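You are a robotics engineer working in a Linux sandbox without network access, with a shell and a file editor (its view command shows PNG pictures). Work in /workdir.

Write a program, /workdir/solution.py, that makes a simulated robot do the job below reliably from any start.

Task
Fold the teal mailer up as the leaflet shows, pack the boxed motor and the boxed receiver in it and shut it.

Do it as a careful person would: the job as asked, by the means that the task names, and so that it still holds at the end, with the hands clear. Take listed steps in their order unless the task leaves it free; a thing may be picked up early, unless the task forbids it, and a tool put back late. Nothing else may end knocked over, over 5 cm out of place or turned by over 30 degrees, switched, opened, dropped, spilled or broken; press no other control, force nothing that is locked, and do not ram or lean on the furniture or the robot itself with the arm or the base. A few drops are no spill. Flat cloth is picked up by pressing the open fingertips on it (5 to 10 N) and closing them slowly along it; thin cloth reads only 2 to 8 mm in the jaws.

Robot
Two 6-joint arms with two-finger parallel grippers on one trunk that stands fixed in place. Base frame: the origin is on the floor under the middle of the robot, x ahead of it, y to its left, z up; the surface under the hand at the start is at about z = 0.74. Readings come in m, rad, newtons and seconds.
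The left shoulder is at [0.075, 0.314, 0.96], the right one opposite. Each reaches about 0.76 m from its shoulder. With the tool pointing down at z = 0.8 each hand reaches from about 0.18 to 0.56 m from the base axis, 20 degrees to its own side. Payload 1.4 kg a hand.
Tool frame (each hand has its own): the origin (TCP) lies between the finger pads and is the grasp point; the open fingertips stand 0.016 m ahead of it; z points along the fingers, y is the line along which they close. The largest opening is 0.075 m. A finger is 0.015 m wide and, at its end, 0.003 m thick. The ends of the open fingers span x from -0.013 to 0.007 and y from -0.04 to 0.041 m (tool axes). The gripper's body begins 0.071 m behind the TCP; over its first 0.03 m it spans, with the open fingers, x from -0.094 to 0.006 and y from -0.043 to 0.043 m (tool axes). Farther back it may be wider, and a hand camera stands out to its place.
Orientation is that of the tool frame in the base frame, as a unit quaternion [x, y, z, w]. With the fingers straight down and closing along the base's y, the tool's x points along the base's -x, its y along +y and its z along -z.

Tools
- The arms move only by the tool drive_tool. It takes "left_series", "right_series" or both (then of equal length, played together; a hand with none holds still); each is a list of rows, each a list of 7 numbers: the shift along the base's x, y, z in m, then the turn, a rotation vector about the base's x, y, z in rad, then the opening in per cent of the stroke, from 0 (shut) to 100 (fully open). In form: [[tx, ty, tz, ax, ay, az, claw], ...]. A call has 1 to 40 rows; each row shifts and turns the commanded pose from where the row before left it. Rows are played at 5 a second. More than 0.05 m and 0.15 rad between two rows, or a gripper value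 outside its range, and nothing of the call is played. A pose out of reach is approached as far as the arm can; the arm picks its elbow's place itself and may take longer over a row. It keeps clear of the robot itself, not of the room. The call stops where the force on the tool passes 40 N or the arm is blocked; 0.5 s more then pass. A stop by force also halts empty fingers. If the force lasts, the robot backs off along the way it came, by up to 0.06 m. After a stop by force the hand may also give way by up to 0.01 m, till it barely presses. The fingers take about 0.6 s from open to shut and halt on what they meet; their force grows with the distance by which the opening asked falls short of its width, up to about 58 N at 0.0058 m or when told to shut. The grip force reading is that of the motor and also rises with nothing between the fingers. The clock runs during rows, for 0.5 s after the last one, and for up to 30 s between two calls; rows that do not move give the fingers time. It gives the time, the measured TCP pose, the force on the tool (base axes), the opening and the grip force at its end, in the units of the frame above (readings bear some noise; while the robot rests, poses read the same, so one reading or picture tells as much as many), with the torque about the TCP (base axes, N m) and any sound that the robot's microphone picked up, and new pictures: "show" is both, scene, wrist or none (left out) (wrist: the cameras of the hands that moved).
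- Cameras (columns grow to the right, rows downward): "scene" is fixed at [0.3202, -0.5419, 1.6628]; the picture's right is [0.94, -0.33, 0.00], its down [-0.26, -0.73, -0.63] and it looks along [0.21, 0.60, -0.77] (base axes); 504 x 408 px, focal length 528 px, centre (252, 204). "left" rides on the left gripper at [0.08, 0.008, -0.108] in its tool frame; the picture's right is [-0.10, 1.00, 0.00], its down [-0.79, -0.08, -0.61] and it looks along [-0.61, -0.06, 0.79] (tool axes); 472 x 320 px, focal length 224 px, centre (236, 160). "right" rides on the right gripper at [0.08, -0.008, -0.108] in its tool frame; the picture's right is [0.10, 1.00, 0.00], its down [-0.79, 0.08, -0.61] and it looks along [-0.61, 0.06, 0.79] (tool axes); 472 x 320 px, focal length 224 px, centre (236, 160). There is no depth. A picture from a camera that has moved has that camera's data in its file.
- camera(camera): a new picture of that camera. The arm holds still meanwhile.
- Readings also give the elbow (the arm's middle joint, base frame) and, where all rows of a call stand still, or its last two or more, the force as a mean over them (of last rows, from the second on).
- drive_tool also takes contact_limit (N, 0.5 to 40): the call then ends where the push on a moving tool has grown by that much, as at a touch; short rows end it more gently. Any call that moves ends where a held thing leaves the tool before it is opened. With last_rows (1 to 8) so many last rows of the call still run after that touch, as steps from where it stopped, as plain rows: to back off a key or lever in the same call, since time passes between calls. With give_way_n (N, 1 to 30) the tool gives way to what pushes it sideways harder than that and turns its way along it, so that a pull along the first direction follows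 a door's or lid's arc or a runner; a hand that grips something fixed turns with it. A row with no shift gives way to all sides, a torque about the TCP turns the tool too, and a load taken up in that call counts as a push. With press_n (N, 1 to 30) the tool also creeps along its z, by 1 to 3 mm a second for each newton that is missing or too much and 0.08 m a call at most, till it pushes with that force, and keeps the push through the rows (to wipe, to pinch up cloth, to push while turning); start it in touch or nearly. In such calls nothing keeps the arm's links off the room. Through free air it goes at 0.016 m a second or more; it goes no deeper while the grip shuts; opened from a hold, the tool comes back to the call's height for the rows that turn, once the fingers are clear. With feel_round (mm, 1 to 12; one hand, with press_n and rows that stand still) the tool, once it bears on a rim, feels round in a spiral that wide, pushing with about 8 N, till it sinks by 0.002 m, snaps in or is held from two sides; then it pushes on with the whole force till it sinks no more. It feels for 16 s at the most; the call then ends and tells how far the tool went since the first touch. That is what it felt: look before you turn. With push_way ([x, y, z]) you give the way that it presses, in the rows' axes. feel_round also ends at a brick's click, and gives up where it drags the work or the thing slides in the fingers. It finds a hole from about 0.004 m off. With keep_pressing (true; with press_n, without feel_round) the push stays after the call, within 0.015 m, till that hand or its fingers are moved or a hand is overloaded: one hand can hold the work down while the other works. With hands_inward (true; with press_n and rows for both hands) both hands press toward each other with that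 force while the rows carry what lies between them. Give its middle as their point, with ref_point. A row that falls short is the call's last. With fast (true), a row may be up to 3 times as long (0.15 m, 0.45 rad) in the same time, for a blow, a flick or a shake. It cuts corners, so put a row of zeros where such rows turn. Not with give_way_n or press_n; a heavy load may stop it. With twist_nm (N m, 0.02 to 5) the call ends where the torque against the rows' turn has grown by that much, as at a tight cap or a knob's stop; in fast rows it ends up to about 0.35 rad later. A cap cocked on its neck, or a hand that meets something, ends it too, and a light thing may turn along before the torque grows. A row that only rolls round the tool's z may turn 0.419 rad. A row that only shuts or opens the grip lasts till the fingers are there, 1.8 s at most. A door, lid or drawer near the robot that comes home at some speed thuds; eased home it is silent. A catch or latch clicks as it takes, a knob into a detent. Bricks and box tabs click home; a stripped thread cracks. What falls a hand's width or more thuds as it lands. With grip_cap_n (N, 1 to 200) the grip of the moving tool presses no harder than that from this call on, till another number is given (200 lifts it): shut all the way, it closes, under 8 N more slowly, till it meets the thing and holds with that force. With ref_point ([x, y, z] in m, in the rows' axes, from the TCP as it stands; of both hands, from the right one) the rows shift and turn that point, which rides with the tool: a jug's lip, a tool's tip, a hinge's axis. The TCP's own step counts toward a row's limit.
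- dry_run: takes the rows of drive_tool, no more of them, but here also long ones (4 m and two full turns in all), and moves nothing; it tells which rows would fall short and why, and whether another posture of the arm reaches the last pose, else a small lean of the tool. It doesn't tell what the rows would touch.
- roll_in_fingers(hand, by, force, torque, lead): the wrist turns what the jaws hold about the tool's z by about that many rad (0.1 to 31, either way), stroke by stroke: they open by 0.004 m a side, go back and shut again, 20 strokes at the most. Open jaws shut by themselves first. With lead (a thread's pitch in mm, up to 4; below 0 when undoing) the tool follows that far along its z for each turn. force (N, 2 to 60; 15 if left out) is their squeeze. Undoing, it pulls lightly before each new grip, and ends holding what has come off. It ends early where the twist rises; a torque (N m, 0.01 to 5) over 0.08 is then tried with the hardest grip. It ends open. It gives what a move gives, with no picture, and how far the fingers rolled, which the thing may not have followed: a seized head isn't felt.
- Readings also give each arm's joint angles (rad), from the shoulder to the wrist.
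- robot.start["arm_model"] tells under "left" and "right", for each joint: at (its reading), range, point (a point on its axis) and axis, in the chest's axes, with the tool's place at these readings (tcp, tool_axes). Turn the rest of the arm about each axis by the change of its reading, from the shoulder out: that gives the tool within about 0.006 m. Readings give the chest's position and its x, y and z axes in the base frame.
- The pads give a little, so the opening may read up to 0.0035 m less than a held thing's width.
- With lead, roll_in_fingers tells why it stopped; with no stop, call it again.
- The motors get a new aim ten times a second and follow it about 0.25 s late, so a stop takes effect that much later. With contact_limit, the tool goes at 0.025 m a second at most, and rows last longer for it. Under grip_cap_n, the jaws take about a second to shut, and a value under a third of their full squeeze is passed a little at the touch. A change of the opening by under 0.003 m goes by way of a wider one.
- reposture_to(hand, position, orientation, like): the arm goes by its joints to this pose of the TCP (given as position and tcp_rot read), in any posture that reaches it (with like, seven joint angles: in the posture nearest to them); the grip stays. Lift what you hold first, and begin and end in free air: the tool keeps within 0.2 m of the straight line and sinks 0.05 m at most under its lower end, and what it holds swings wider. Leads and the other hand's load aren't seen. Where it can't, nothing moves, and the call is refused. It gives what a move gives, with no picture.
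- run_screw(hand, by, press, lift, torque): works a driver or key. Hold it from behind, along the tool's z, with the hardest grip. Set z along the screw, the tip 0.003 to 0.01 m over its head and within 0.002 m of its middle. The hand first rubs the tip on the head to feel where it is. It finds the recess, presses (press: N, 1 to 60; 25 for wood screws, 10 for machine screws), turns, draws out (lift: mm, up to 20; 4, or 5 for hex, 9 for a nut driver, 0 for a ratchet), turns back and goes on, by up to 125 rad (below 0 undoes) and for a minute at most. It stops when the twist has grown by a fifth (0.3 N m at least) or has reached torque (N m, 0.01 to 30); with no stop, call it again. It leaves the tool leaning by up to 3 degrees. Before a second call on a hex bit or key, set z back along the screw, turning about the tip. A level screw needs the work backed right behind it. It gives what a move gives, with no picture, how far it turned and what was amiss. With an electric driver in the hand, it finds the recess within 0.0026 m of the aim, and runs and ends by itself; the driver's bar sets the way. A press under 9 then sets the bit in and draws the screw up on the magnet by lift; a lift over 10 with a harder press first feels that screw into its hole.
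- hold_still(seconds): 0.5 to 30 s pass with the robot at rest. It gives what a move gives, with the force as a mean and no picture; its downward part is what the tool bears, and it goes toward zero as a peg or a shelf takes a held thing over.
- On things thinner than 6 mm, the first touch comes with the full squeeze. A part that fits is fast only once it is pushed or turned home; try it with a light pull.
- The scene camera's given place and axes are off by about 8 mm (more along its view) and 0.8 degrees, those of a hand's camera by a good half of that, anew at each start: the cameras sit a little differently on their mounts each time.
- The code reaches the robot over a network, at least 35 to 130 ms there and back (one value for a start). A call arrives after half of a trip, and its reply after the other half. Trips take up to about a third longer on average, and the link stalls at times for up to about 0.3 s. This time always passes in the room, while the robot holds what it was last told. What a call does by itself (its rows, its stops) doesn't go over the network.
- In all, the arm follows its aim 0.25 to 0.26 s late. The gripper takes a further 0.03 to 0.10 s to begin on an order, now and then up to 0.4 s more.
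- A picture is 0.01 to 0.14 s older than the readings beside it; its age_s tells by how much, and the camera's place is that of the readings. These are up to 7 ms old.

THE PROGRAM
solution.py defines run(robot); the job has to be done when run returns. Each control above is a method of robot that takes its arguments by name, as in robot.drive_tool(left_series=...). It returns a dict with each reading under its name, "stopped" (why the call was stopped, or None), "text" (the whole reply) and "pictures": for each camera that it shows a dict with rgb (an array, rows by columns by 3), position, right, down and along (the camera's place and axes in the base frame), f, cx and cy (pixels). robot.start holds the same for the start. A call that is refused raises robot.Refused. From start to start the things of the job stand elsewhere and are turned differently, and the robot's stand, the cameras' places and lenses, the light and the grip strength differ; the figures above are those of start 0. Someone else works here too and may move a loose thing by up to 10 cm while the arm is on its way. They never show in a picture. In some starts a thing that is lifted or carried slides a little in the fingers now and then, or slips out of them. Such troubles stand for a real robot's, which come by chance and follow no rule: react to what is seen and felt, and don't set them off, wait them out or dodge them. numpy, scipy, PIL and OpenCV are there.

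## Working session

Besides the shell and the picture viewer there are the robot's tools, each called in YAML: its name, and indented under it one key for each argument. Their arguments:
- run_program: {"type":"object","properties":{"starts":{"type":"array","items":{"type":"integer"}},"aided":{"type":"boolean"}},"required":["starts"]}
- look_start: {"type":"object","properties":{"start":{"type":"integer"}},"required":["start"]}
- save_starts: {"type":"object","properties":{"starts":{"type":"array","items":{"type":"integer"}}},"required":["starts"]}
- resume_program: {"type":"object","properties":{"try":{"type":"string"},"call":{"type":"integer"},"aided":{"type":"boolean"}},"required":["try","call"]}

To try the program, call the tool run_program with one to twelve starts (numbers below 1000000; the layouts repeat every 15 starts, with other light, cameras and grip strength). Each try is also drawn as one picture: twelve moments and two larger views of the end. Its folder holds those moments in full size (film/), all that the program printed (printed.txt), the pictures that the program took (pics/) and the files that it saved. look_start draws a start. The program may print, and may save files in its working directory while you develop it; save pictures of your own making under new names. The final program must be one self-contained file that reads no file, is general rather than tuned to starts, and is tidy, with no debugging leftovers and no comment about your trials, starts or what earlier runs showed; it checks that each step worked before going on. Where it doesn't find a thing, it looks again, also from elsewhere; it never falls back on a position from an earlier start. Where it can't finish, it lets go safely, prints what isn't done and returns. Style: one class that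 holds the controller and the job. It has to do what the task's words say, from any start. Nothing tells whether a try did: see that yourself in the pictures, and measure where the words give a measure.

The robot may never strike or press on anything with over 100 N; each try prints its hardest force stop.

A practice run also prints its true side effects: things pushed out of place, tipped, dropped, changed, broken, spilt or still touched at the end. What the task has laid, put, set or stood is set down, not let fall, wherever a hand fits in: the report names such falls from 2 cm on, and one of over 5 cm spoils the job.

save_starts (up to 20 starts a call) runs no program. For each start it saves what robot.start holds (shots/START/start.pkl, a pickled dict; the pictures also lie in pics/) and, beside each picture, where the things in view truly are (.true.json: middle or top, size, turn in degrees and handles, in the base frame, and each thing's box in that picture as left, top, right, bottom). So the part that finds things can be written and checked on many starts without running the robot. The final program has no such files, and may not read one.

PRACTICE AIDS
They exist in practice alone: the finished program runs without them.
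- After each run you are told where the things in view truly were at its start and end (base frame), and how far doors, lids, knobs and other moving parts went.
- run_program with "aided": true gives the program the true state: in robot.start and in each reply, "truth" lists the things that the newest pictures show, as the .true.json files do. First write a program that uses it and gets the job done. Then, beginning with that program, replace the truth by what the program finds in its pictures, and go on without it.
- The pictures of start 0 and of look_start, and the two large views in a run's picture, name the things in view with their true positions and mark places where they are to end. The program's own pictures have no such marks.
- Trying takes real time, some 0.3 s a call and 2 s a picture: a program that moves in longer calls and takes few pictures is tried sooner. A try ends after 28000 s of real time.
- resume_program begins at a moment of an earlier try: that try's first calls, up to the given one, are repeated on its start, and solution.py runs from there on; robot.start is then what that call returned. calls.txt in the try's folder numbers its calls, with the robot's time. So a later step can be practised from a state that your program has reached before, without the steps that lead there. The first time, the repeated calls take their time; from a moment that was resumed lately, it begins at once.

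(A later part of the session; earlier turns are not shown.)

```bash
cd /workdir/src; cat 0_head.py 1_arm.py
```

```text
"""Fold a roll-end mailer, pack two boxed parts in it and shut it.

Lengths are in mm and forces in N. The mailer's frame has its origin under the middle of its
floor, x to the right-hand wall, y to the lid and z up. Moves are written for the right hand
(side +1) and mirrored for the left one (side -1). A tool pose is that of the fingertips.
"""
import re
from functools import partial
from types import SimpleNamespace

import cv2
import numpy as np
from scipy.ndimage import map_coordinates
from scipy.spatial.transform import Rotation

RIGHT, LEFT = 1, -1
HANDS = {RIGHT: 'right', LEFT: 'left'}
TABLE = 740.0
CARD = 3.0
TIP_AHEAD = 16.0
STROKE = 75.0
X, Y, Z = np.eye(3)
TCP = np.eye(4) - TIP_AHEAD * np.outer(np.eye(4)[2], np.eye(4)[3])
ROW_UNITS = np.array([1e3, 1e3, 1e3, 1, 1, 1])  # the robot takes rows to four decimals of m and rad

JOINTS = [0, 1, 3, 4, 5, 6]
STIFFNESS = np.array([80, 80, 80, 10, 10, 10]) * 1e3
FRICTION = np.array([4.5, 12, 9.5, 8, 7.5, 7]) * 1e-3
# Spread of the arm's errors: joint zeros, joint gains, sag, place of the base, camera mount.
ERROR_SPREAD = np.r_[[.05] * 6, [.015] * 6, .003, .003, .015, .015, [4] * 3, [.005] * 3,
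                     [5] * 3, [.01] * 3]
LINK_WEIGHTS = np.triu(np.tile([1.5, 1, .5, 1.2], (4, 1))) * 9.81e-3
USUAL_POSTURE = np.array([.4, .8, 1.3, .8, 1.57, 0])
# One finger's cross-sections: distance behind the tip, least x, thickness.
FINGER = np.array([(0, -7, 2.5), (21, -26, 8), (33, -40, 13), (45, -60, 22), (54, -82, 28),
                   (63, -100, 28), (72, -100, 28)])
FINGER_EDGES = np.array([(x, sign * np.interp(behind, FINGER[:, 0], FINGER[:, 2]), -behind)
                         for behind in range(55) for sign in (1, -1)
                         for x in np.linspace(np.interp(behind, FINGER[:, 0], FINGER[:, 1]), 6, 5)])
TIP_CORNER = np.array([5.5, 1.3, 0])

# The flat blank. Each panel: parent, direction away from its crease, place of the crease, outline.
BLANK = {
    'floor': (None, None, 0, [(-83.2, -44.5), (83.2, -44.5), (83.2, 44.5), (-83.2, 44.5)]),
    'front': ('floor', -Y, 44.5, [(80, -44.5), (-80, -44.5), (-80, -100.1), (-10.7, -100.1),
                                  (-7.6, -92.4), (0, -89.3), (7.6, -92.4), (10.7, -100.1),
                                  (80, -100.1)]),
    'back': ('floor', Y, 44.5, [(-80, 44.5), (80, 44.5), (80, 101.3), (-80, 101.3)]),
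    'lid': ('back', Y, 101.3, [(-72, 101.3), (72, 101.3), (72, 187.1), (-72, 187.1)]),
    'tuck': ('lid', Y, 187.1, [(-66.4, 187.1), (66.4, 187.1), (66.4, 220), (61.8, 229.2),
                               (52, 237.5), (-52, 237.5), (-61.8, 229.2), (-66.4, 220)]),
}
for _s in HANDS:
    for _name, _parent, _crease, _outline in [
        ('front ear', 'front', 80, [(80, -98.3), (95, -97.1), (119, -82.6), (119, -52),
                                    (115, -47.5), (80, -47.5)]),
        ('back ear', 'back', 80, [(80, 47.5), (115, 47.5), (119, 52), (119, 82.6), (95, 97.1),
                                  (80, 98.3)]),
        ('wing', 'lid', 72, [(72, 105), (78, 105.5), (88, 109.2), (98, 115.2), (109.2, 127),
                             (118.8, 141), (118.8, 164), (72, 179.3)]),
        ('outer', 'floor', 83.2, [(83.2, -45.6), (140.2, -45.6), (140.2, 45.6), (83.2, 45.6)]),
        ('top', ('outer', _s), 140.2, [(140.2, -41.6), (147.1, -41.3), (147.1, 41.3),
                                       (140.2, 41.6)]),
        ('inner', ('top', _s), 147.1, [(147.1, -41.3), (200, -38.7), (200, 38.7), (147.1, 41.3)]),
    ]:
        BLANK[_name, _s] = (_parent, _s * X, _crease, [(_s * x, y) for x, y in _outline[::_s]])
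PANELS = list(BLANK)
CREASE_MOMENT = 1.4  # N mm for each mm of a crease, once it yields
BLANK_MIDDLE = np.array([0, 45., 0])

# Places over the blank's middle, and attitudes, from which the hand cameras are calibrated.
FIRST_VIEWS = [((120, -90, 130), (20, 40, 25)), ((110, -60, 80), (15, 50, 0)), ((150, -50, 70), (45, 80, 5)),
               ((120, -120, 80), (35, 15, 55)), ((130, -40, 60), (25, 45, 30))]
CLOSE_VIEWS = [((100, -90, 90), (10, 40, 20)), ((170, -50, 45), (45, 90, 0)), ((120, -130, 50), (40, 5, 75)),
               ((90, 0, 60), (55, 85, 5)), ((90, -70, 45), (25, 20, -20)), ((110, -30, 130), (35, 50, 30)),
               ((200, -60, 60), (15, 60, 10))]


class Failed(Exception):
    """A step did not work."""


def frame(rotation=np.eye(3), place=(0, 0, 0)):
    result = np.eye(4)
    result[:3, :3], result[:3, 3] = rotation, place
    return result


def spin(vector):
    """Rotation matrix of a rotation vector."""
    return cv2.Rodrigues(np.asarray(vector, float))[0]


def turn(axis, degrees):
    return spin(np.asarray(axis) * np.radians(degrees))


def turn_between(start, end):
    """Rotation vector that takes one frame's axes to another's."""
    r = end[:3, :3] @ start[:3, :3].T
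    half = np.array([r[2, 1] - r[1, 2], r[0, 2] - r[2, 0], r[1, 0] - r[0, 1]]) / 2
    sine = np.sqrt(half @ half) + 1e-12
    return half * np.arctan2(sine, (r.trace() - 1) / 2) / sine


def cross(a, b):
    return a[..., [1, 2, 0]] * b[..., [2, 0, 1]] - a[..., [2, 0, 1]] * b[..., [1, 2, 0]]


def hinge(axis, point, radians):
    rotation = spin(axis * radians)
    return frame(rotation, point - rotation @ point)


def carry(pose, points):
    return np.asarray(points, float) @ pose[:3, :3].T + pose[:3, 3]


def nudge(pose, twist):
    """A pose shifted by twist[:3] and turned about its own origin by twist[3:]."""
    return frame(spin(twist[3:]) @ pose[:3, :3], pose[:3, 3] + twist[:3])


def twist_between(start, end):
    return np.concatenate([end[:3, 3] - start[:3, 3], turn_between(start, end)])


def attitude(tilt, heading, yaw, skew=0):
    """Axes of the right tool: its camera yawed from the front to the right, its tip tilted
    towards a heading (0 to the lid, 90 to the left), and a last turn about the closing line."""
    return (turn(turn(Z, heading) @ X, tilt) @ turn(Z, yaw + 90) @ np.diag([-1., 1, -1])
            @ turn(Y, skew))


def wrap(degrees, period=360):
    return (degrees + period / 2) % period - period / 2


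class MailerJob:
    """The controller of both arms, the cameras' model of the mailer, and the job's steps."""

    def __init__(self, robot):
        self.robot = robot
        self.reading = robot.start
        self.arms = {side: self.new_arm(side) for side in HANDS}
        self.scene_error = np.zeros(6)
        self.state = np.zeros(2 + len(PANELS))
        self.spread = np.diag(np.r_[400, 400, .01, [1e-6] * (len(PANELS) - 1)])
        self.sightings, self.blank_places, self.fingertips = [], [], {}
        self.build_blank()

    # ---- The arms' geometry ----

    def new_arm(self, side):
        model = self.reading['arm_model'][HANDS[side]]
        chest = np.array(self.reading['chest position']) * 1e3
        axes = np.array(model['axis'])[JOINTS]
        tool = frame(Rotation.from_matrix(np.array(model['tool_axes']).T).as_matrix(),
                     np.array(model['tcp']) * 1e3 + chest) @ frame(place=TIP_AHEAD * Z)
        arm = SimpleNamespace(
            side=side, name=HANDS[side], zero=np.array(model['at'])[JOINTS], tool=tool,
            limits=np.array(model['range'])[JOINTS], axes=axes / np.linalg.norm(axes, axis=1)[:, None],
            points=np.array(model['point'])[JOINTS] * 1e3 + chest, errors=np.zeros(len(ERROR_SPREAD)),
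            local=np.zeros(6), way=np.zeros(6), force=np.zeros(3))
        arm.screws = np.array([(hinge(axis, point, np.pi / 2) - hinge(axis, point, -np.pi / 2)) / 2
                               for axis, point in zip(arm.axes, arm.points)])
        arm.opening = min(STROKE, self.reading[arm.name + '_gripper_width'] * 1e3)
        self.read_arm(arm)
        arm.aim, arm.wanted = arm.read, arm.joints
        arm.goal = self.true_pose(arm, arm.joints)
        arm.mount = np.linalg.inv(arm.read) @ self.given_camera(self.reading['pictures'][arm.name])
        return arm

    def read_arm(self, arm):
        reading = self.reading
        arm.read = frame(Rotation.from_quat(reading[arm.name + '_tcp_rot']).as_matrix(),
                         np.array(reading[arm.name + '_position']) * 1e3) @ frame(place=TIP_AHEAD * Z)
        arm.joints = self.solve(arm, arm.read, np.array(reading[arm.name + '_joint angles'])[JOINTS])[0]
        arm.width = reading[arm.name + '_gripper_width'] * 1e3

    @staticmethod
    def chain(arm, joints):
        """The ideal arm's tip pose, with a point on each joint's axis and those axes."""
        angles = (joints - arm.zero)[:, None, None]
        links = np.eye(4) + np.sin(angles) * arm.screws + (1 - np.cos(angles)) * (arm.screws @ arm.screws)
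        for index in range(1, 6):
            links[index] = links[index - 1] @ links[index]
        points = (links[:, :3, :3] @ arm.points[..., None])[..., 0] + links[:, :3, 3]
        return links[5] @ arm.tool, points, (links[:, :3, :3] @ arm.axes[..., None])[..., 0]

    def levers(self, arm, joints):
        """How the tip moves with each joint."""
        pose, points, axes = self.chain(arm, joints)
        return cross(axes, pose[:3, 3] - points)

    def solve(self, arm, target, joints):
        """The ideal arm's joint angles for a tip pose, and how far they fall short of it."""
        scale = np.r_[1, 1, 1, 200, 200, 200]
        for _ in range(50):
            pose, points, axes = self.chain(arm, joints)
            miss = twist_between(pose, target) * scale
            if np.linalg.norm(miss) < .01:
                break
            slope = np.hstack([cross(axes, pose[:3, 3] - points), 200 * axes]).T
            step = np.linalg.solve(slope.T @ slope + 10 * np.eye(6), slope.T @ miss)
            joints = joints + step * min(1, .4 / np.abs(step).max())
        return joints, np.linalg.norm(miss)

    def joint_errors(self, arm, joints, errors):
        """By how much the joints truly stand off their readings."""
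        pose, points, axes = self.chain(arm, joints)
        middles = np.vstack([(points[1:4] + points[2:5]) / 2, carry(pose, (-35, 0, -130))])
        levers = np.einsum('jk,jki->ji', LINK_WEIGHTS, middles - points[1:5, None])
        result = errors[:6] + errors[6:12] * (joints - USUAL_POSTURE)
        result[1:5] += errors[12:16] * cross(levers, axes[1:5])[:, 2]
        return result

    @staticmethod
    def base_error(errors):
        middle = frame(place=(400, 0, TABLE))
        return nudge(middle, errors[16:22]) @ np.linalg.inv(middle)

    def true_pose(self, arm, joints, errors=None):
        errors = arm.errors if errors is None else errors
        pose = self.chain(arm, joints + self.joint_errors(arm, joints, errors))[0]
        return nudge(self.base_error(errors) @ pose, arm.local)

    def joints_for(self, arm, pose, near):
        """The readings at which the tip truly has this pose."""
        ideal = np.linalg.inv(self.base_error(arm.errors)) @ nudge(pose, -arm.local)
        true, miss = self.solve(arm, ideal, near)
        joints = true - self.joint_errors(arm, true, arm.errors)
        joints = true - self.joint_errors(arm, joints, arm.errors)
        if miss > .5 or (joints < arm.limits[:, 0] + .03).any() or (joints > arm.limits[:, 1] - .03).any():
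            self.log('UNREACH', arm.name, carry(np.linalg.inv(self.mailer()), pose[:3, 3]), joints, miss)  #D
            raise Failed(f'the {arm.name} hand cannot reach its place')
        return joints

    def tip(self, side):
        """Where the fingertips are, in the mailer's frame as the right hand would have it."""
        arm = self.arms[side]
        place = self.true_pose(arm, arm.joints)[:3, 3]
        return carry(np.linalg.inv(self.mailer()), place) * (side, 1, 1)

    # ---- Motion ----

    def at(self, side, place, axes, opening=0, push=(0, 0, 0), origin=None):
        """A waypoint from its right-handed description in the mailer's (or another) frame."""
        origin = self.mailer() if origin is None else origin
        mirror = np.diag([side, 1., 1])
        pose = origin @ frame(mirror @ axes @ np.diag([1., side, 1]), mirror @ place)
        return SimpleNamespace(pose=pose, opening=opening, push=origin[:3, :3] @ mirror @ push)

    def plan(self, arm, waypoints, pace):
        """Rows through the waypoints that allow for the joints' friction and for the push."""
        steps, last = [], SimpleNamespace(pose=arm.goal, opening=arm.opening, push=arm.force)
        for number, point in enumerate(waypoints):
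            twist = twist_between(last.pose, point.pose)
            length = max(np.linalg.norm(twist[:3]) / pace, np.linalg.norm(twist[3:]) / min(.12, pace / 150),
                         np.linalg.norm(point.push - last.push) / 3, 1)
            shares = np.linspace(0, 1, int(np.ceil(length - .01)) + 1)[1:]
            if point is waypoints[-1] and np.linalg.norm(twist[:3]) / len(shares) > 8:
                shares = np.r_[shares[:-1], 1 - np.array([.4, .12, 0]) / len(shares)]
            steps += [(number, nudge(last.pose, twist * share), point.opening,
                       last.push + (point.push - last.push) * share) for share in shares]
            last = point
        after = SimpleNamespace(**vars(arm))
        rows, after.bound_for = [], []
        for number, pose, opening, push in steps:
            if pose[2, 3] < TABLE - 12:
                raise Failed('a move would go through the table')
            joints = self.joints_for(arm, pose, after.wanted)
            after.way = np.clip(after.way + (joints - after.wanted) / .002, -1, 1)
            lead = FRICTION * after.way + self.levers(arm, joints) @ push / STIFFNESS
            aim = self.chain(arm, joints + lead)[0]
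            after.rows = getattr(after, 'rows', [])[:len(rows)] + [(joints, joints + lead, opening)]  #D
            tcp = after.aim @ TCP
            twist = twist_between(tcp, aim @ TCP)
            parts = int(max(np.linalg.norm(twist[:3]) / 49, np.linalg.norm(twist[3:]) / .148)) + 1
            row = np.round(twist / ROW_UNITS / parts, 4)
            rows += [[*row, opening / STROKE * 100]] * parts
            after.bound_for += [number] * parts
            after.aim = nudge(tcp, row * ROW_UNITS * parts) @ np.linalg.inv(TCP)
            after.wanted, after.goal, after.opening, after.force = joints, pose, opening, push
        return rows, after

    def move(self, paths, pace=35, **options):
        """Take one or both hands through waypoints at `pace` mm a row."""
        plans = {side: self.plan(self.arms[side], path, pace) for side, path in paths.items()}
        count = max(len(rows) for rows, _ in plans.values())
        series = {}
        for side, (rows, after) in plans.items():
            rows += [[0] * 6 + rows[-1][6:]] * (count - len(rows))
            series[after.name + '_series'] = np.array(rows, float).tolist()
            vars(self.arms[side]).update(vars(after))
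        for first in range(0, count, 40):
            self.reading = self.robot.drive_tool(
                **{name: rows[first:first + 40] for name, rows in series.items()}, **options)
            self.calls += 1  #D
            for arm in self.arms.values():
                self.read_arm(arm)
            self.trace(paths)  #D
            stopped = self.reading['stopped'] or ''
            if stopped or 'approached as far' in self.reading['text']:
                for side in paths:
                    self.start_afresh(self.arms[side])
                row = re.search(r'row (\d+)', self.reading['text'])
                if 'left the tool' not in stopped or not row:
                    raise Failed('an arm was stopped on its way')
                # Card that slips between the fingers ends a call too; the rest of the way still holds.
                done = first + int(row[1])
                return self.move({side: path[self.arms[side].bound_for[:done][-1]:]
                                  for side, path in paths.items()}, pace, **options)

    def steer(self, side, path, pace=6):
        """Take a hand to one waypoint after another, making up for how far it missed the last."""
        arm, extra = self.arms[side], np.zeros(3)
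        for point in path:
            self.move({side: [SimpleNamespace(**{**vars(point), 'pose': frame(place=extra) @ point.pose})]}, pace)
            extra = np.clip(extra + .7 * (point.pose - self.true_pose(arm, arm.joints))[:3, 3], -10, 10)
            if getattr(point, 'peek', None): self.log(point.peek, extra, self.peek(-side))  #D

    def wait(self, seconds):
        self.robot.hold_still(seconds=seconds)
        self.calls += 1  #D

    def start_afresh(self, arm):
        """After a stop the robot aims at where the hand is."""
        arm.aim, arm.wanted, arm.goal = arm.read, arm.joints, self.true_pose(arm, arm.joints)
        arm.way, arm.force = np.zeros(6), np.zeros(3)

    def felt(self, side):
        """The force that the tip exerts, from how far the joints trail their aims (base axes)."""
        arm = self.arms[side]
        trail = self.solve(arm, arm.aim, arm.joints)[0] - arm.joints - FRICTION * arm.way
        return np.linalg.lstsq(self.levers(arm, arm.joints) / (STIFFNESS * FRICTION)[:, None],
                               trail / FRICTION, rcond=None)[0]

    def here(self, side, shift=(0, 0, 0), opening=None):
        """The hand's present goal as a waypoint, shifted along the base's axes."""
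        arm = self.arms[side]
        return SimpleNamespace(pose=frame(place=shift) @ arm.goal, push=np.zeros(3),
                               opening=arm.opening if opening is None else opening)
```

```bash
cd /workdir/src; cat 2_see.py 3_cal.py 4_lay.py
```

```text
    # ---- The mailer's model ----

    def build_blank(self):
        """A map of the flat blank's panels, and points along their edges."""
        self.panel_map = np.zeros((720, 840), np.uint8)
        points, normals, owners = [], [], []
        for index, (_, _, _, outline) in enumerate(BLANK.values()):
            outline = np.array(outline, float)
            cv2.fillPoly(self.panel_map, [np.int32(((outline + (210, 110)) * 2 - .5) * 8)], index + 1, shift=3)
            for start, end in zip(outline, np.roll(outline, -1, 0)):
                length = np.linalg.norm(end - start)
                count = int(length / 4)
                points += [start + (end - start) * (k + .5) / count for k in range(count)]
                normals += [np.array([end[1] - start[1], start[0] - end[0], 0]) / length] * count
                owners += [index] * count
        self.edge_points, self.edge_normals, self.edge_owners = map(np.array, (points, normals, owners))
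        self.edge_is_cut = self.panel_at(self.edge_points + self.edge_normals[:, :2]) == 0
        self.rides_on = np.eye(len(PANELS), dtype=bool)
        for index, (parent, *_) in enumerate(BLANK.values()):
            if parent:
                self.rides_on[index] |= self.rides_on[PANELS.index(parent)]

    def panel_at(self, points):
        cells = np.clip((points + (210, 110)) * 2, 0, (839, 719)).astype(int)
        return self.panel_map[cells[..., 1], cells[..., 0]]

    def mailer(self, state=None):
        """The state holds the mailer's x, y and yaw, then the angle of each crease."""
        x, y, yaw = (self.state if state is None else state)[:3]
        return frame(spin(Z * yaw), (x, y, TABLE))

    def angle(self, panel):
        return np.degrees(self.state[2 + PANELS.index(panel)])

    def expect(self, panel, degrees, doubt):
        """Note where a crease should now stand, give or take `doubt` degrees."""
        index = 2 + PANELS.index(panel)
        self.state[index] = np.radians(degrees)
        self.spread[index], self.spread[:, index] = 0, 0
        self.spread[index, index] = np.radians(doubt) ** 2

    def panel_frames(self, state):
        """For each panel: where its flat coordinates lie, its crease's axis and a point on that."""
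        frames, axes, pivots = [self.mailer(state)], [Z], [self.mailer(state)[:3, 3]]
        for (parent, away, crease, _), angle in zip(list(BLANK.values())[1:], state[3:]):
            held_by, axis, pivot = frames[PANELS.index(parent)], cross(away, Z), away * crease + Z * CARD / 2
            frames.append(held_by @ hinge(axis, pivot, angle))
            axes.append(held_by[:3, :3] @ axis)
            pivots.append(carry(held_by, pivot))
        return np.array(frames), np.array(axes), np.array(pivots)

    def depths(self, frames, eye, targets):
        """Where the rays from the eye meet each panel, as a share of the way to their targets."""
        result = np.full((len(frames), len(targets)), np.inf)
        for index, pose in enumerate(frames):
            start, rays = (eye - pose[:3, 3]) @ pose[:3, :3], (targets - eye) @ pose[:3, :3]
            for face in (0, CARD):
                share = (face - start[2]) / np.where(np.abs(rays[:, 2]) < 1e-6, 1e-6, rays[:, 2])
                hit = (share > 0) & (self.panel_at(start[:2] + rays[:, :2] * share[:, None]) == index + 1)
                result[index, hit] = np.minimum(result[index, hit], share[hit])
        return result

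    # ---- Pictures ----

    @staticmethod
    def given_camera(picture):
        axes = np.array([picture[key] for key in ('right', 'down', 'along')]).T
        return frame(Rotation.from_matrix(axes).as_matrix(), np.array(picture['position']) * 1e3)

    def wrist_camera(self, arm, tip, errors):
        return tip @ nudge(arm.mount, errors[22:])

    def take(self, side):
        """A view from a hand's camera, or with side 0 from the scene camera."""
        name = HANDS.get(side, 'scene')
        reply = self.robot.camera(camera=name)
        picture = reply['pictures'][name]
        self.calls += 1  #D
        self.keep_truth(reply)  #D
        rgb = picture['rgb'].astype(np.float32)
        red, green, blue = np.moveaxis(rgb, 2, 0)
        teal = (np.clip(((green - red) / (green + red + 10) - .06) / .14, 0, 1)
                * np.clip((.14 - np.abs((blue - green) / (blue + green + 10) + .01)) / .04, 0, 1))
        view = SimpleNamespace(side=side, rgb=rgb, teal=teal, tint=green - red, focal=picture['f'],
                               centre=np.array([picture['cx'], picture['cy']]) - .5)
        if side:
            arm = self.arms[side]
            arm.local = np.zeros(6)
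            tip = self.true_pose(arm, arm.joints)
            view.joints, view.pivot = arm.joints, tip[:3, 3]
            view.camera, view.doubt = self.wrist_camera(arm, tip, arm.errors), np.r_[[1.2] * 3, [.004] * 3]
        else:
            given = self.given_camera(picture)
            view.pivot = given[:3, 3]
            view.camera, view.doubt = nudge(given, self.scene_error), np.r_[[1] * 3, [.001] * 3]
        view.twist = np.zeros(6)
        view.hidden = self.robot_mask(view)
        return view

    @staticmethod
    def camera_of(view):
        pivot = frame(place=view.pivot)
        return nudge(pivot, view.twist) @ np.linalg.inv(pivot) @ view.camera

    def project(self, view, points):
        local = carry(np.linalg.inv(self.camera_of(view)), points)
        return view.centre + view.focal * local[..., :2] / np.maximum(local[..., 2:], 5)

    def on_level(self, view, pixels, height):
        """The points at a height over the table that these pixels show."""
        camera = self.camera_of(view)
        rays = np.c_[(pixels - view.centre) / view.focal, np.ones(len(pixels))] @ camera[:3, :3].T
        return camera[:3, 3] + rays * ((TABLE + height - camera[2, 3]) / np.minimum(rays[:, 2], -1e-3))[:, None]

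    @staticmethod
    def hand_shape(width):
        """Convex pieces of a hand, by their corners in the tip's frame."""
        def block(*spans):
            return np.stack(np.meshgrid(*spans), -1).reshape(-1, 3)
        pieces = [block((-102, 7), (-47, 47), (-102, -76)), block((-74, -14), (-30, 30), (-215, -100)),
                  block((-100, 7), (-28 - width / 2, 28 + width / 2), (-80, -72))]
        for sign in (1, -1):
            cuts = [block((least, 6), sign * (width / 2 + np.array([0, thick])), [-behind])
                    for behind, least, thick in FINGER]
            pieces += [np.vstack(pair) for pair in zip(cuts, cuts[1:])]
        return pieces + [block((-15, 75), (-13, 13), (-144, -134)), block((72, 106), (-20, 20), (-152, -120))]

    def robot_mask(self, view):
        """The part of a picture that the robot may cover."""
        mask = np.zeros(view.teal.shape, np.uint8)
        cube = np.stack(np.meshgrid(*[(-1, 1)] * 3), -1).reshape(-1, 3)
        to_camera = np.linalg.inv(view.camera)
        for side, arm in self.arms.items():
            tip = self.true_pose(arm, arm.joints)
            pieces = [carry(tip, piece) for piece in self.hand_shape(arm.width)]
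            if side == view.side:
                pieces = pieces[:-2]
            else:
                points = self.chain(arm, arm.joints)[1]
                pieces += [np.vstack([a + 36 * cube, b + 36 * cube]) for a, b in zip(points, points[1:])]
            for piece in pieces:
                piece = piece[carry(to_camera, piece)[:, 2] > 10]
                if len(piece) > 2:
                    pixels = np.clip(self.project(view, piece), -3000, 3000).astype(np.int32)
                    cv2.fillConvexPoly(mask, cv2.convexHull(pixels), 1)
        return cv2.dilate(mask, np.ones((7, 7), np.uint8))

    @staticmethod
    def sample(image, pixels, outside=0):
        return map_coordinates(image, [pixels[..., 1], pixels[..., 0]], order=1, cval=outside)

    def visible_edges(self, view, state):
        """The edge points that should show in a view as a step from teal to another colour."""
        frames, axes, pivots = self.panel_frames(state)
        eye = self.camera_of(view)[:3, 3]
        poses = frames[self.edge_owners]
        upper = np.einsum('ni,ni->n', eye - poses[:, :3, 3], poses[:, :3, 2]) > CARD / 2
        points = np.einsum('nij,nj->ni', poses[:, :3, :3], np.c_[self.edge_points, CARD * upper]) + poses[:, :3, 3]
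        normals = np.einsum('nij,nj->ni', poses[:, :3, :3], self.edge_normals)
        pixels = self.project(view, points)
        keep = np.flatnonzero(self.sample(view.hidden, pixels, 1) == 0)
        points, normals, pixels, faces = points[keep], normals[keep], pixels[keep], poses[keep, :3, 2]
        along = self.project(view, points + cross(faces, normals)) - pixels
        across = along[:, ::-1] * (1, -1) / np.maximum(np.linalg.norm(along, axis=1), 1e-6)[:, None]
        zoom = np.einsum('ni,ni->n', self.project(view, points + normals) - pixels, across)
        across *= np.sign(zoom)[:, None]
        back = points + faces * np.where(upper[keep], -CARD, CARD)[:, None]
        rim = np.einsum('ni,ni->n', self.project(view, back) - pixels, across)
        distance = np.linalg.norm(points - eye, axis=1)
        camera = self.camera_of(view)
        outward = across @ camera[:3, :2].T * (distance / view.focal)[:, None]
        inside, outside = np.split(self.depths(frames, eye, np.vstack(
            [points - 1.5 * outward, points + (2 + np.maximum(rim, 0))[:, None] * outward])), 2, axis=1)
        owners = self.edge_owners[keep]
        own = inside[owners, np.arange(len(keep))]
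        cut = self.edge_is_cut[keep]
        usable = (np.isfinite(own) & (inside.min(0) > own - 1 / distance) & (np.abs(zoom) > .1)
                  & np.where(cut, (rim > 1.2) & (outside.min(0) > 1) | np.isinf(outside.min(0)),
                             (rim < 0) & np.isinf(outside.min(0))))
        return SimpleNamespace(points=points[usable], pixels=pixels[usable], across=across[usable],
                               owners=owners[usable], axes=axes, pivots=pivots)

    def find_steps(self, view, edges, reach):
        """For each edge point, how far off the nearest clear step lies and how clear it is."""
        span = int(min(30, 2.5 * reach.max() + 2))
        offsets = np.arange(-span - 2, span + 2.1, .5)
        line = edges.pixels[:, None] + edges.across[:, None] * offsets[:, None]
        teal, tint = self.sample(view.teal, line, np.nan), self.sample(view.tint, line)
        teal[self.sample(view.hidden, line) > 0] = np.nan
        step = np.nan_to_num(np.minimum(teal[:, :-8], teal[:, 1:-7] + .3) - np.minimum(teal[:, 6:-2], teal[:, 8:]))
        step *= np.clip((tint[:, 3:-5] - tint[:, 5:-3]) / (.25 * np.abs(tint[:, :-8]) + 3), 0, 2) / 4 + .5
        rows = np.arange(len(step))
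        best = np.argmax(step * np.exp(-.5 * (offsets[4:-4] / (1.5 * reach[:, None] + 1.5)) ** 2), axis=1)
        window = np.minimum.accumulate(tint[rows[:, None], best[:, None] + np.arange(9)][:, 1:], axis=1)
        share = (window - window[:, -1:]) / (window[:, :1] - window[:, -1:] + 1e-3)
        return offsets[best] + .25 + share.sum(1) / 2, np.clip((step[rows, best] - .2) / .4, 0, 1)

    def edge_slopes(self, view, edges):
        """How each edge point moves across its edge with the state and with the camera."""
        camera = self.camera_of(view)
        local = carry(np.linalg.inv(camera), edges.points)
        pull = np.c_[edges.across, -np.einsum('ni,ni->n', edges.across, local[:, :2]) / local[:, 2]]
        pull = pull * (view.focal / local[:, 2:]) @ camera[:3, :3].T
        swing = cross(edges.axes, edges.points[:, None] - edges.pivots)
        by_state = np.c_[pull[:, :2], np.einsum('nki,ni->nk', swing, pull) * self.rides_on[edges.owners]]
        return by_state, -np.c_[pull, cross(edges.points - view.pivot, pull)]

    def fit(self, views, state, spread, start=None, widths=(12, 8, 5, 3, 2, 1.2, .8, .8)):
        """Fit the model's edges to the views. Gives the state, its spread and the share of edges found."""
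        size = len(state)
        prior = np.diag(np.r_[np.zeros(size), np.concatenate([view.doubt ** 2 for view in views])])
        prior[:size, :size] = spread
        mean = np.r_[state, np.zeros(6 * len(views))]
        guess = np.r_[state if start is None else start, np.concatenate([view.twist for view in views])]
        for width in widths:
            matrix = np.linalg.inv(prior)
            vector = matrix @ (mean - guess)
            found, sought = np.zeros((2, len(PANELS)))
            for number, view in enumerate(views):
                edges = view.edges = self.visible_edges(view, guess[:size])
                if not len(edges.points):
                    continue
                slopes = np.zeros((len(edges.points), len(guess)))
                slopes[:, :size], slopes[:, size + 6 * number:][:, :6] = self.edge_slopes(view, edges)
                reach = np.clip(np.sqrt(np.einsum('ni,ij,nj->n', slopes, prior, slopes)), .8, width)
                misses, clear = self.find_steps(view, edges, reach)
                weights = clear / (1 + (misses / reach) ** 2) ** 2 / (reach + .4) ** 2
                matrix += slopes.T @ (slopes * weights[:, None])
                vector += slopes.T @ (weights * misses)
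                view.hits = (clear > .3) & (np.abs(misses) < 1.5)
                found += np.bincount(edges.owners, view.hits, len(PANELS))
                sought += np.bincount(edges.owners, minlength=len(PANELS))
            guess = guess + np.linalg.solve(matrix, vector)
            for view, twist in zip(views, guess[size:].reshape(-1, 6)):
                view.twist = twist
        return SimpleNamespace(state=guess[:size], spread=np.linalg.inv(matrix)[:size, :size], found=found,
                               sought=sought, share=found.sum() / max(sought.sum(), 30),
                               certainty=matrix[size:, size:])

    def silhouette(self, view, state):
        mask = np.zeros(view.teal.shape, np.uint8)
        to_camera = np.linalg.inv(self.camera_of(view))
        for pose, (*_, outline) in zip(self.panel_frames(state)[0], BLANK.values()):
            points = carry(pose, np.c_[outline, np.full(len(outline), CARD / 2)])
            points = points[carry(to_camera, points)[:, 2] > 10]
            if len(points) > 2:
                cv2.fillPoly(mask, [np.int32(np.clip(self.project(view, points), -3000, 3000) * 8)], 1, shift=3)
        return mask

    def from_above(self, view, image, middle, half, cell):
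        """An image redrawn as a map of the table about `middle`, rows along x and columns along y."""
        ticks = np.arange(-half, half + 1, cell)
        grid = np.stack(np.meshgrid(middle[0] + ticks, middle[1] + ticks, [TABLE + CARD], indexing='ij'), -1)
        pixels = self.project(view, grid[:, :, 0]).astype(np.float32)
        return cv2.remap(image.astype(np.float32), pixels[..., 0], pixels[..., 1], cv2.INTER_LINEAR)

    def search(self, views, state, half, yaws):
        """The state with the place and yaw at which the mailer best covers the teal in the views."""
        cell, size = 4, 252
        maps = [self.from_above(view, (2 * view.teal - 1) * (1 - view.hidden), state, half + size, cell)
                for view in views]
        best = (-np.inf, state)
        for yaw in yaws:
            trial = np.r_[state[:2], state[2] + np.radians(yaw), state[3:]]
            score = 0
            for view, evidence in zip(views, maps):
                if state[3:].any():
                    shape = self.from_above(view, self.silhouette(view, trial), state, size, cell)
                else:
                    ticks = np.arange(-size, size + 1, cell)
                    flat = np.stack(np.meshgrid(ticks, ticks, indexing='ij'), -1) @ spin(Z * trial[2])[:2, :2]
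                    shape = np.float32(self.panel_at(flat) > 0)
                score = score + cv2.matchTemplate(evidence, shape, cv2.TM_CCORR)
            trial[:2] += np.array(np.unravel_index(np.argmax(score), score.shape)) * cell - half
            best = max(best, (score.max(), trial), key=lambda pair: pair[0])
        return best[1]

    def look(self, *sides, shift=4):
        """Update the mailer's model from these cameras; it may have slid by `shift` mm."""
        since = self.calls  #D
        views = [self.take(side) for side in sides]
        spread = self.spread + np.diag(np.r_[shift, shift, shift / 150, [.01] * (len(PANELS) - 1)] ** 2)
        start = self.state.copy()
        true = self.true_angles(since)  #D
        self.save_look(views, spread, true)  #D
        for p, a in true.items(): start[2 + PANELS.index(p)] = np.radians(a)  #D
        self.state = start  #D
        fit = self.fit(views, self.state, spread, start)
        self.report(views, fit, true)  #D
        assert fit.share > .4  #D
        if fit.share > .6:
            self.state, self.spread = fit.state, fit.spread
            for view in views:
                if view.side:
                    self.arms[view.side].local = view.twist
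        for arm in self.arms.values():
            arm.goal = self.true_pose(arm, arm.wanted)

    # ---- Learning the arms' and cameras' errors from the flat blank ----

    def sight(self, view, rough):
        """Place a hand's camera against the flat blank, for the calibration."""
        view.doubt = np.r_[[15] * 3, [.05] * 3] if rough else np.r_[[5] * 3, [.02] * 3]
        still = np.eye(len(self.state)) * 1e-10
        state = self.search([view], self.state, 60, range(-9, 10, 3)) if rough else self.state
        fit = self.fit([view], state, still, widths=(16, 12, 8, 8, 5, 5, 3, 2, 1.2, .8, .8))
        self.log('sight', view.side, fit.share, fit.sought.sum(), view.twist[:3], view.twist[3:] * 1e3)  #D
        if fit.share > .75 and fit.found.sum() > 70:
            noise = np.linalg.inv(fit.certainty) + np.diag(np.r_[[.7] * 3, [.0025] * 3] ** 2)
            self.sightings[-1].append((view.side, view.joints, np.linalg.cholesky(np.linalg.inv(noise)).T,
                                       np.linalg.inv(self.mailer(state)) @ self.camera_of(view)))

    def tip_corners(self, width):
        return np.array([(TIP_CORNER + Y * width / 2) * (1, sign, 1) for sign in (1, -1)])

    def find_fingertips(self, side, views):
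        """The pixels of both open fingertips, in what the views of a hand have in common."""
        arm, view = self.arms[side], views[0]
        colours = np.array([each.rgb[..., ::2] - each.rgb[..., 1:2] for each in views])
        colourful = np.median(np.linalg.norm(colours, axis=3), axis=0)
        local = carry(np.linalg.inv(arm.mount), self.tip_corners(arm.width))
        found = []
        for guess in view.centre + view.focal * local[:, :2] / local[:, 2:]:
            corner = np.int32(guess) - (30, 30)
            patch = cv2.resize(colourful[corner[1]:, corner[0]:][:70, :60], None, fx=4, fy=4)
            grey = np.uint8(patch < (np.percentile(patch, 3) + np.percentile(patch, 60)) / 2)
            _, labels, stats, _ = cv2.connectedComponentsWithStats(cv2.morphologyEx(grey, cv2.MORPH_OPEN, np.ones((3, 3))))
            if len(stats) < 2:
                return None
            rows, columns = np.nonzero(labels == 1 + np.argmax(stats[1:, cv2.CC_STAT_AREA]))
            found.append(corner + np.array([columns[rows < rows.min() + 8].mean() + .5, rows.min()]) / 4 - .5)
        found = np.array(found)
        self.log('tips', side, found.ravel())  #D
        return (found - view.centre) / view.focal, arm.width

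    def solve_errors(self):
        """The arms' errors, and the blank's places, that explain all sightings best."""
        def sighting(side, joints, weight, camera, values):
            arm, errors = self.arms[side], values[:count]
            seen = self.mailer(values[count:]) @ camera @ np.linalg.inv(self.wrist_camera(arm, np.eye(4), errors))
            return weight @ twist_between(self.true_pose(arm, joints, errors), seen)

        def fingertips(side, rays, width, errors):
            camera = self.wrist_camera(self.arms[side], np.eye(4), errors)
            local = carry(np.linalg.inv(camera), self.tip_corners(width))
            return (local[:, :2] / local[:, 2:] - rays).ravel() / .0015

        count = len(ERROR_SPREAD)
        own = {RIGHT: np.arange(count), LEFT: count + np.arange(count)}
        terms = [(partial(fingertips, side, *seen), own[side]) for side, seen in self.fingertips.items() if seen]
        for place, sightings in enumerate(self.sightings):
            terms += [(partial(sighting, *seen), np.r_[own[seen[0]], 2 * count + 3 * place + np.arange(3)])
                      for seen in sightings]
        values = np.concatenate([self.arms[RIGHT].errors, self.arms[LEFT].errors] + self.blank_places)
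        mean = np.r_[np.zeros(2 * count), values[2 * count:]]
        spread = np.r_[ERROR_SPREAD, ERROR_SPREAD, [30, 30, .1] * len(self.sightings)]
        for tolerance in (1e3, 30, 6, 6):
            matrix, vector = np.eye(len(values)), (mean - values) / spread
            allm = []  #D
            for term, used in terms:
                misfit = term(values[used])
                slopes = np.array([term(values[used] + step) - misfit for step in np.diag(spread[used] * 1e-3)]) * 1e3
                weight = 1 / (1 + misfit @ misfit / tolerance ** 2)
                matrix[np.ix_(used, used)] += weight * slopes @ slopes.T
                vector[used] -= weight * slopes @ misfit
                allm.append(np.linalg.norm(misfit))  #D
            values = values + spread * np.linalg.solve(matrix, vector)
        for side, arm in self.arms.items():
            arm.errors = values[own[side]]
            arm.goal = self.true_pose(arm, arm.wanted)
        self.blank_places = list(values[2 * count:].reshape(-1, 3))
        self.state[:3] = self.blank_places[-1]
        self.log('solved', np.percentile(allm, [50, 90, 100]), np.sqrt(np.mean((values / spread)[:2 * count] ** 2)), self.state[:2], np.degrees(self.state[2]))  #D

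    def square_frame(self, place):
        """A frame on the table that lies as the mailer's does when its lid is farthest from the robot."""
        return self.mailer(np.r_[place[:2], -np.pi / 2])

    def reachable(self, side, point):
        try:
            return self.joints_for(self.arms[side], point.pose, USUAL_POSTURE)[2] < 2.65
        except Failed:
            return False

    def calibrate(self, viewpoints):
        """Look at the flat blank from several places and learn where hands and cameras truly are."""
        origin = self.square_frame(carry(self.mailer(), BLANK_MIDDLE))
        self.sightings.append([])
        self.blank_places.append(self.state[:3].copy())
        views = {side: [] for side in HANDS}
        for number, (place, angles) in enumerate(viewpoints):
            points = {side: self.at(side, place, attitude(*angles), STROKE, origin=origin) for side in HANDS}
            points = {side: [point] for side, point in points.items() if self.reachable(side, point)}
            if points:
                self.move(points)
            for side in points:
                views[side].append(self.take(side))
                self.sight(views[side][-1], rough=len(views[side]) < 3)
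            if number < 2:
                self.solve_errors()
        for side in HANDS:
            if len(views[side]) > 2 and not self.fingertips.get(side):
                self.fingertips[side] = self.find_fingertips(side, views[side])
        self.solve_errors()
        if min(sum(seen[0] == side for seen in self.sightings[-1]) for side in HANDS) < 2:
            raise Failed('the hand cameras did not find the blank')
        view = self.take(0)
        view.doubt = np.r_[[12] * 3, [.015] * 3]
        if self.fit([view], self.state, np.eye(len(self.state)) * 1e-10).share > .6:
            self.scene_error = self.scene_error + view.twist
        self.log('scene', self.scene_error[:3], self.scene_error[3:] * 1e3)  #D

    # ---- Laying things out ----

    def find_blank(self):
        origin = self.square_frame((300, 0))
        self.move({side: [self.at(side, (200, 0, 200), attitude(10, 30, 30), STROKE, origin=origin)] for side in HANDS})
        views = [self.take(side) for side in (0, RIGHT, LEFT)]
        self.state[:3] = 450, 0, 0
        self.state = self.search(views, self.state, 280, range(0, 360, 6))
        self.log('found', self.state[:2], np.degrees(self.state[2]))  #D

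    def drag_blank(self, target):
        """Slide the flat blank under both hands' fingertips until it lies square at the target."""
        final = carry(self.square_frame(target), BLANK_MIDDLE)
        for _ in range(9):
            middle = carry(self.mailer(), BLANK_MIDDLE)
            swing = wrap(-90 - np.degrees(self.state[2]))
            if abs(swing) < 3 and np.linalg.norm(final - middle) < 9:
                return
            swing = np.clip(swing, -60, 60)

            def stroke(side, share, height, push=(0, 0, 0)):
                place = turn(Z, side * swing * (share - .5)) @ (62, 0, height)
                return self.at(side, place, attitude(28, 65, 5), push=push,
                               origin=self.square_frame(middle + (final - middle) * share))

            def pressed(side, share, drag):
                point = stroke(side, share, CARD, (0, 0, -4))
                way = stroke(side, share + .01, CARD).pose[:3, 3] - point.pose[:3, 3]
                point.push = point.push + drag * way / (np.linalg.norm(way) + .01)
                return point

            self.move({side: [stroke(side, 0, 45), stroke(side, 0, 12)] for side in HANDS})
            self.move({side: [stroke(side, 0, CARD), pressed(side, 0, 0)] for side in HANDS}, 4)
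            self.move({side: [pressed(side, share, 2.5) for share in np.linspace(0, 1, 9)] for side in HANDS}, 8)
            self.move({side: [stroke(side, 1, CARD), stroke(side, 1, 15)] for side in HANDS}, 6)
            origin = self.square_frame(final)
            self.move({side: [self.at(side, (100, -70, 90), attitude(15, 40, 20), origin=origin)] for side in HANDS})
            self.state[2] += np.radians(swing)
            self.state[:2] += (final - carry(self.mailer(), BLANK_MIDDLE))[:2]
            self.look(RIGHT, LEFT, shift=15)
        raise Failed('the blank does not follow the fingertips')
```

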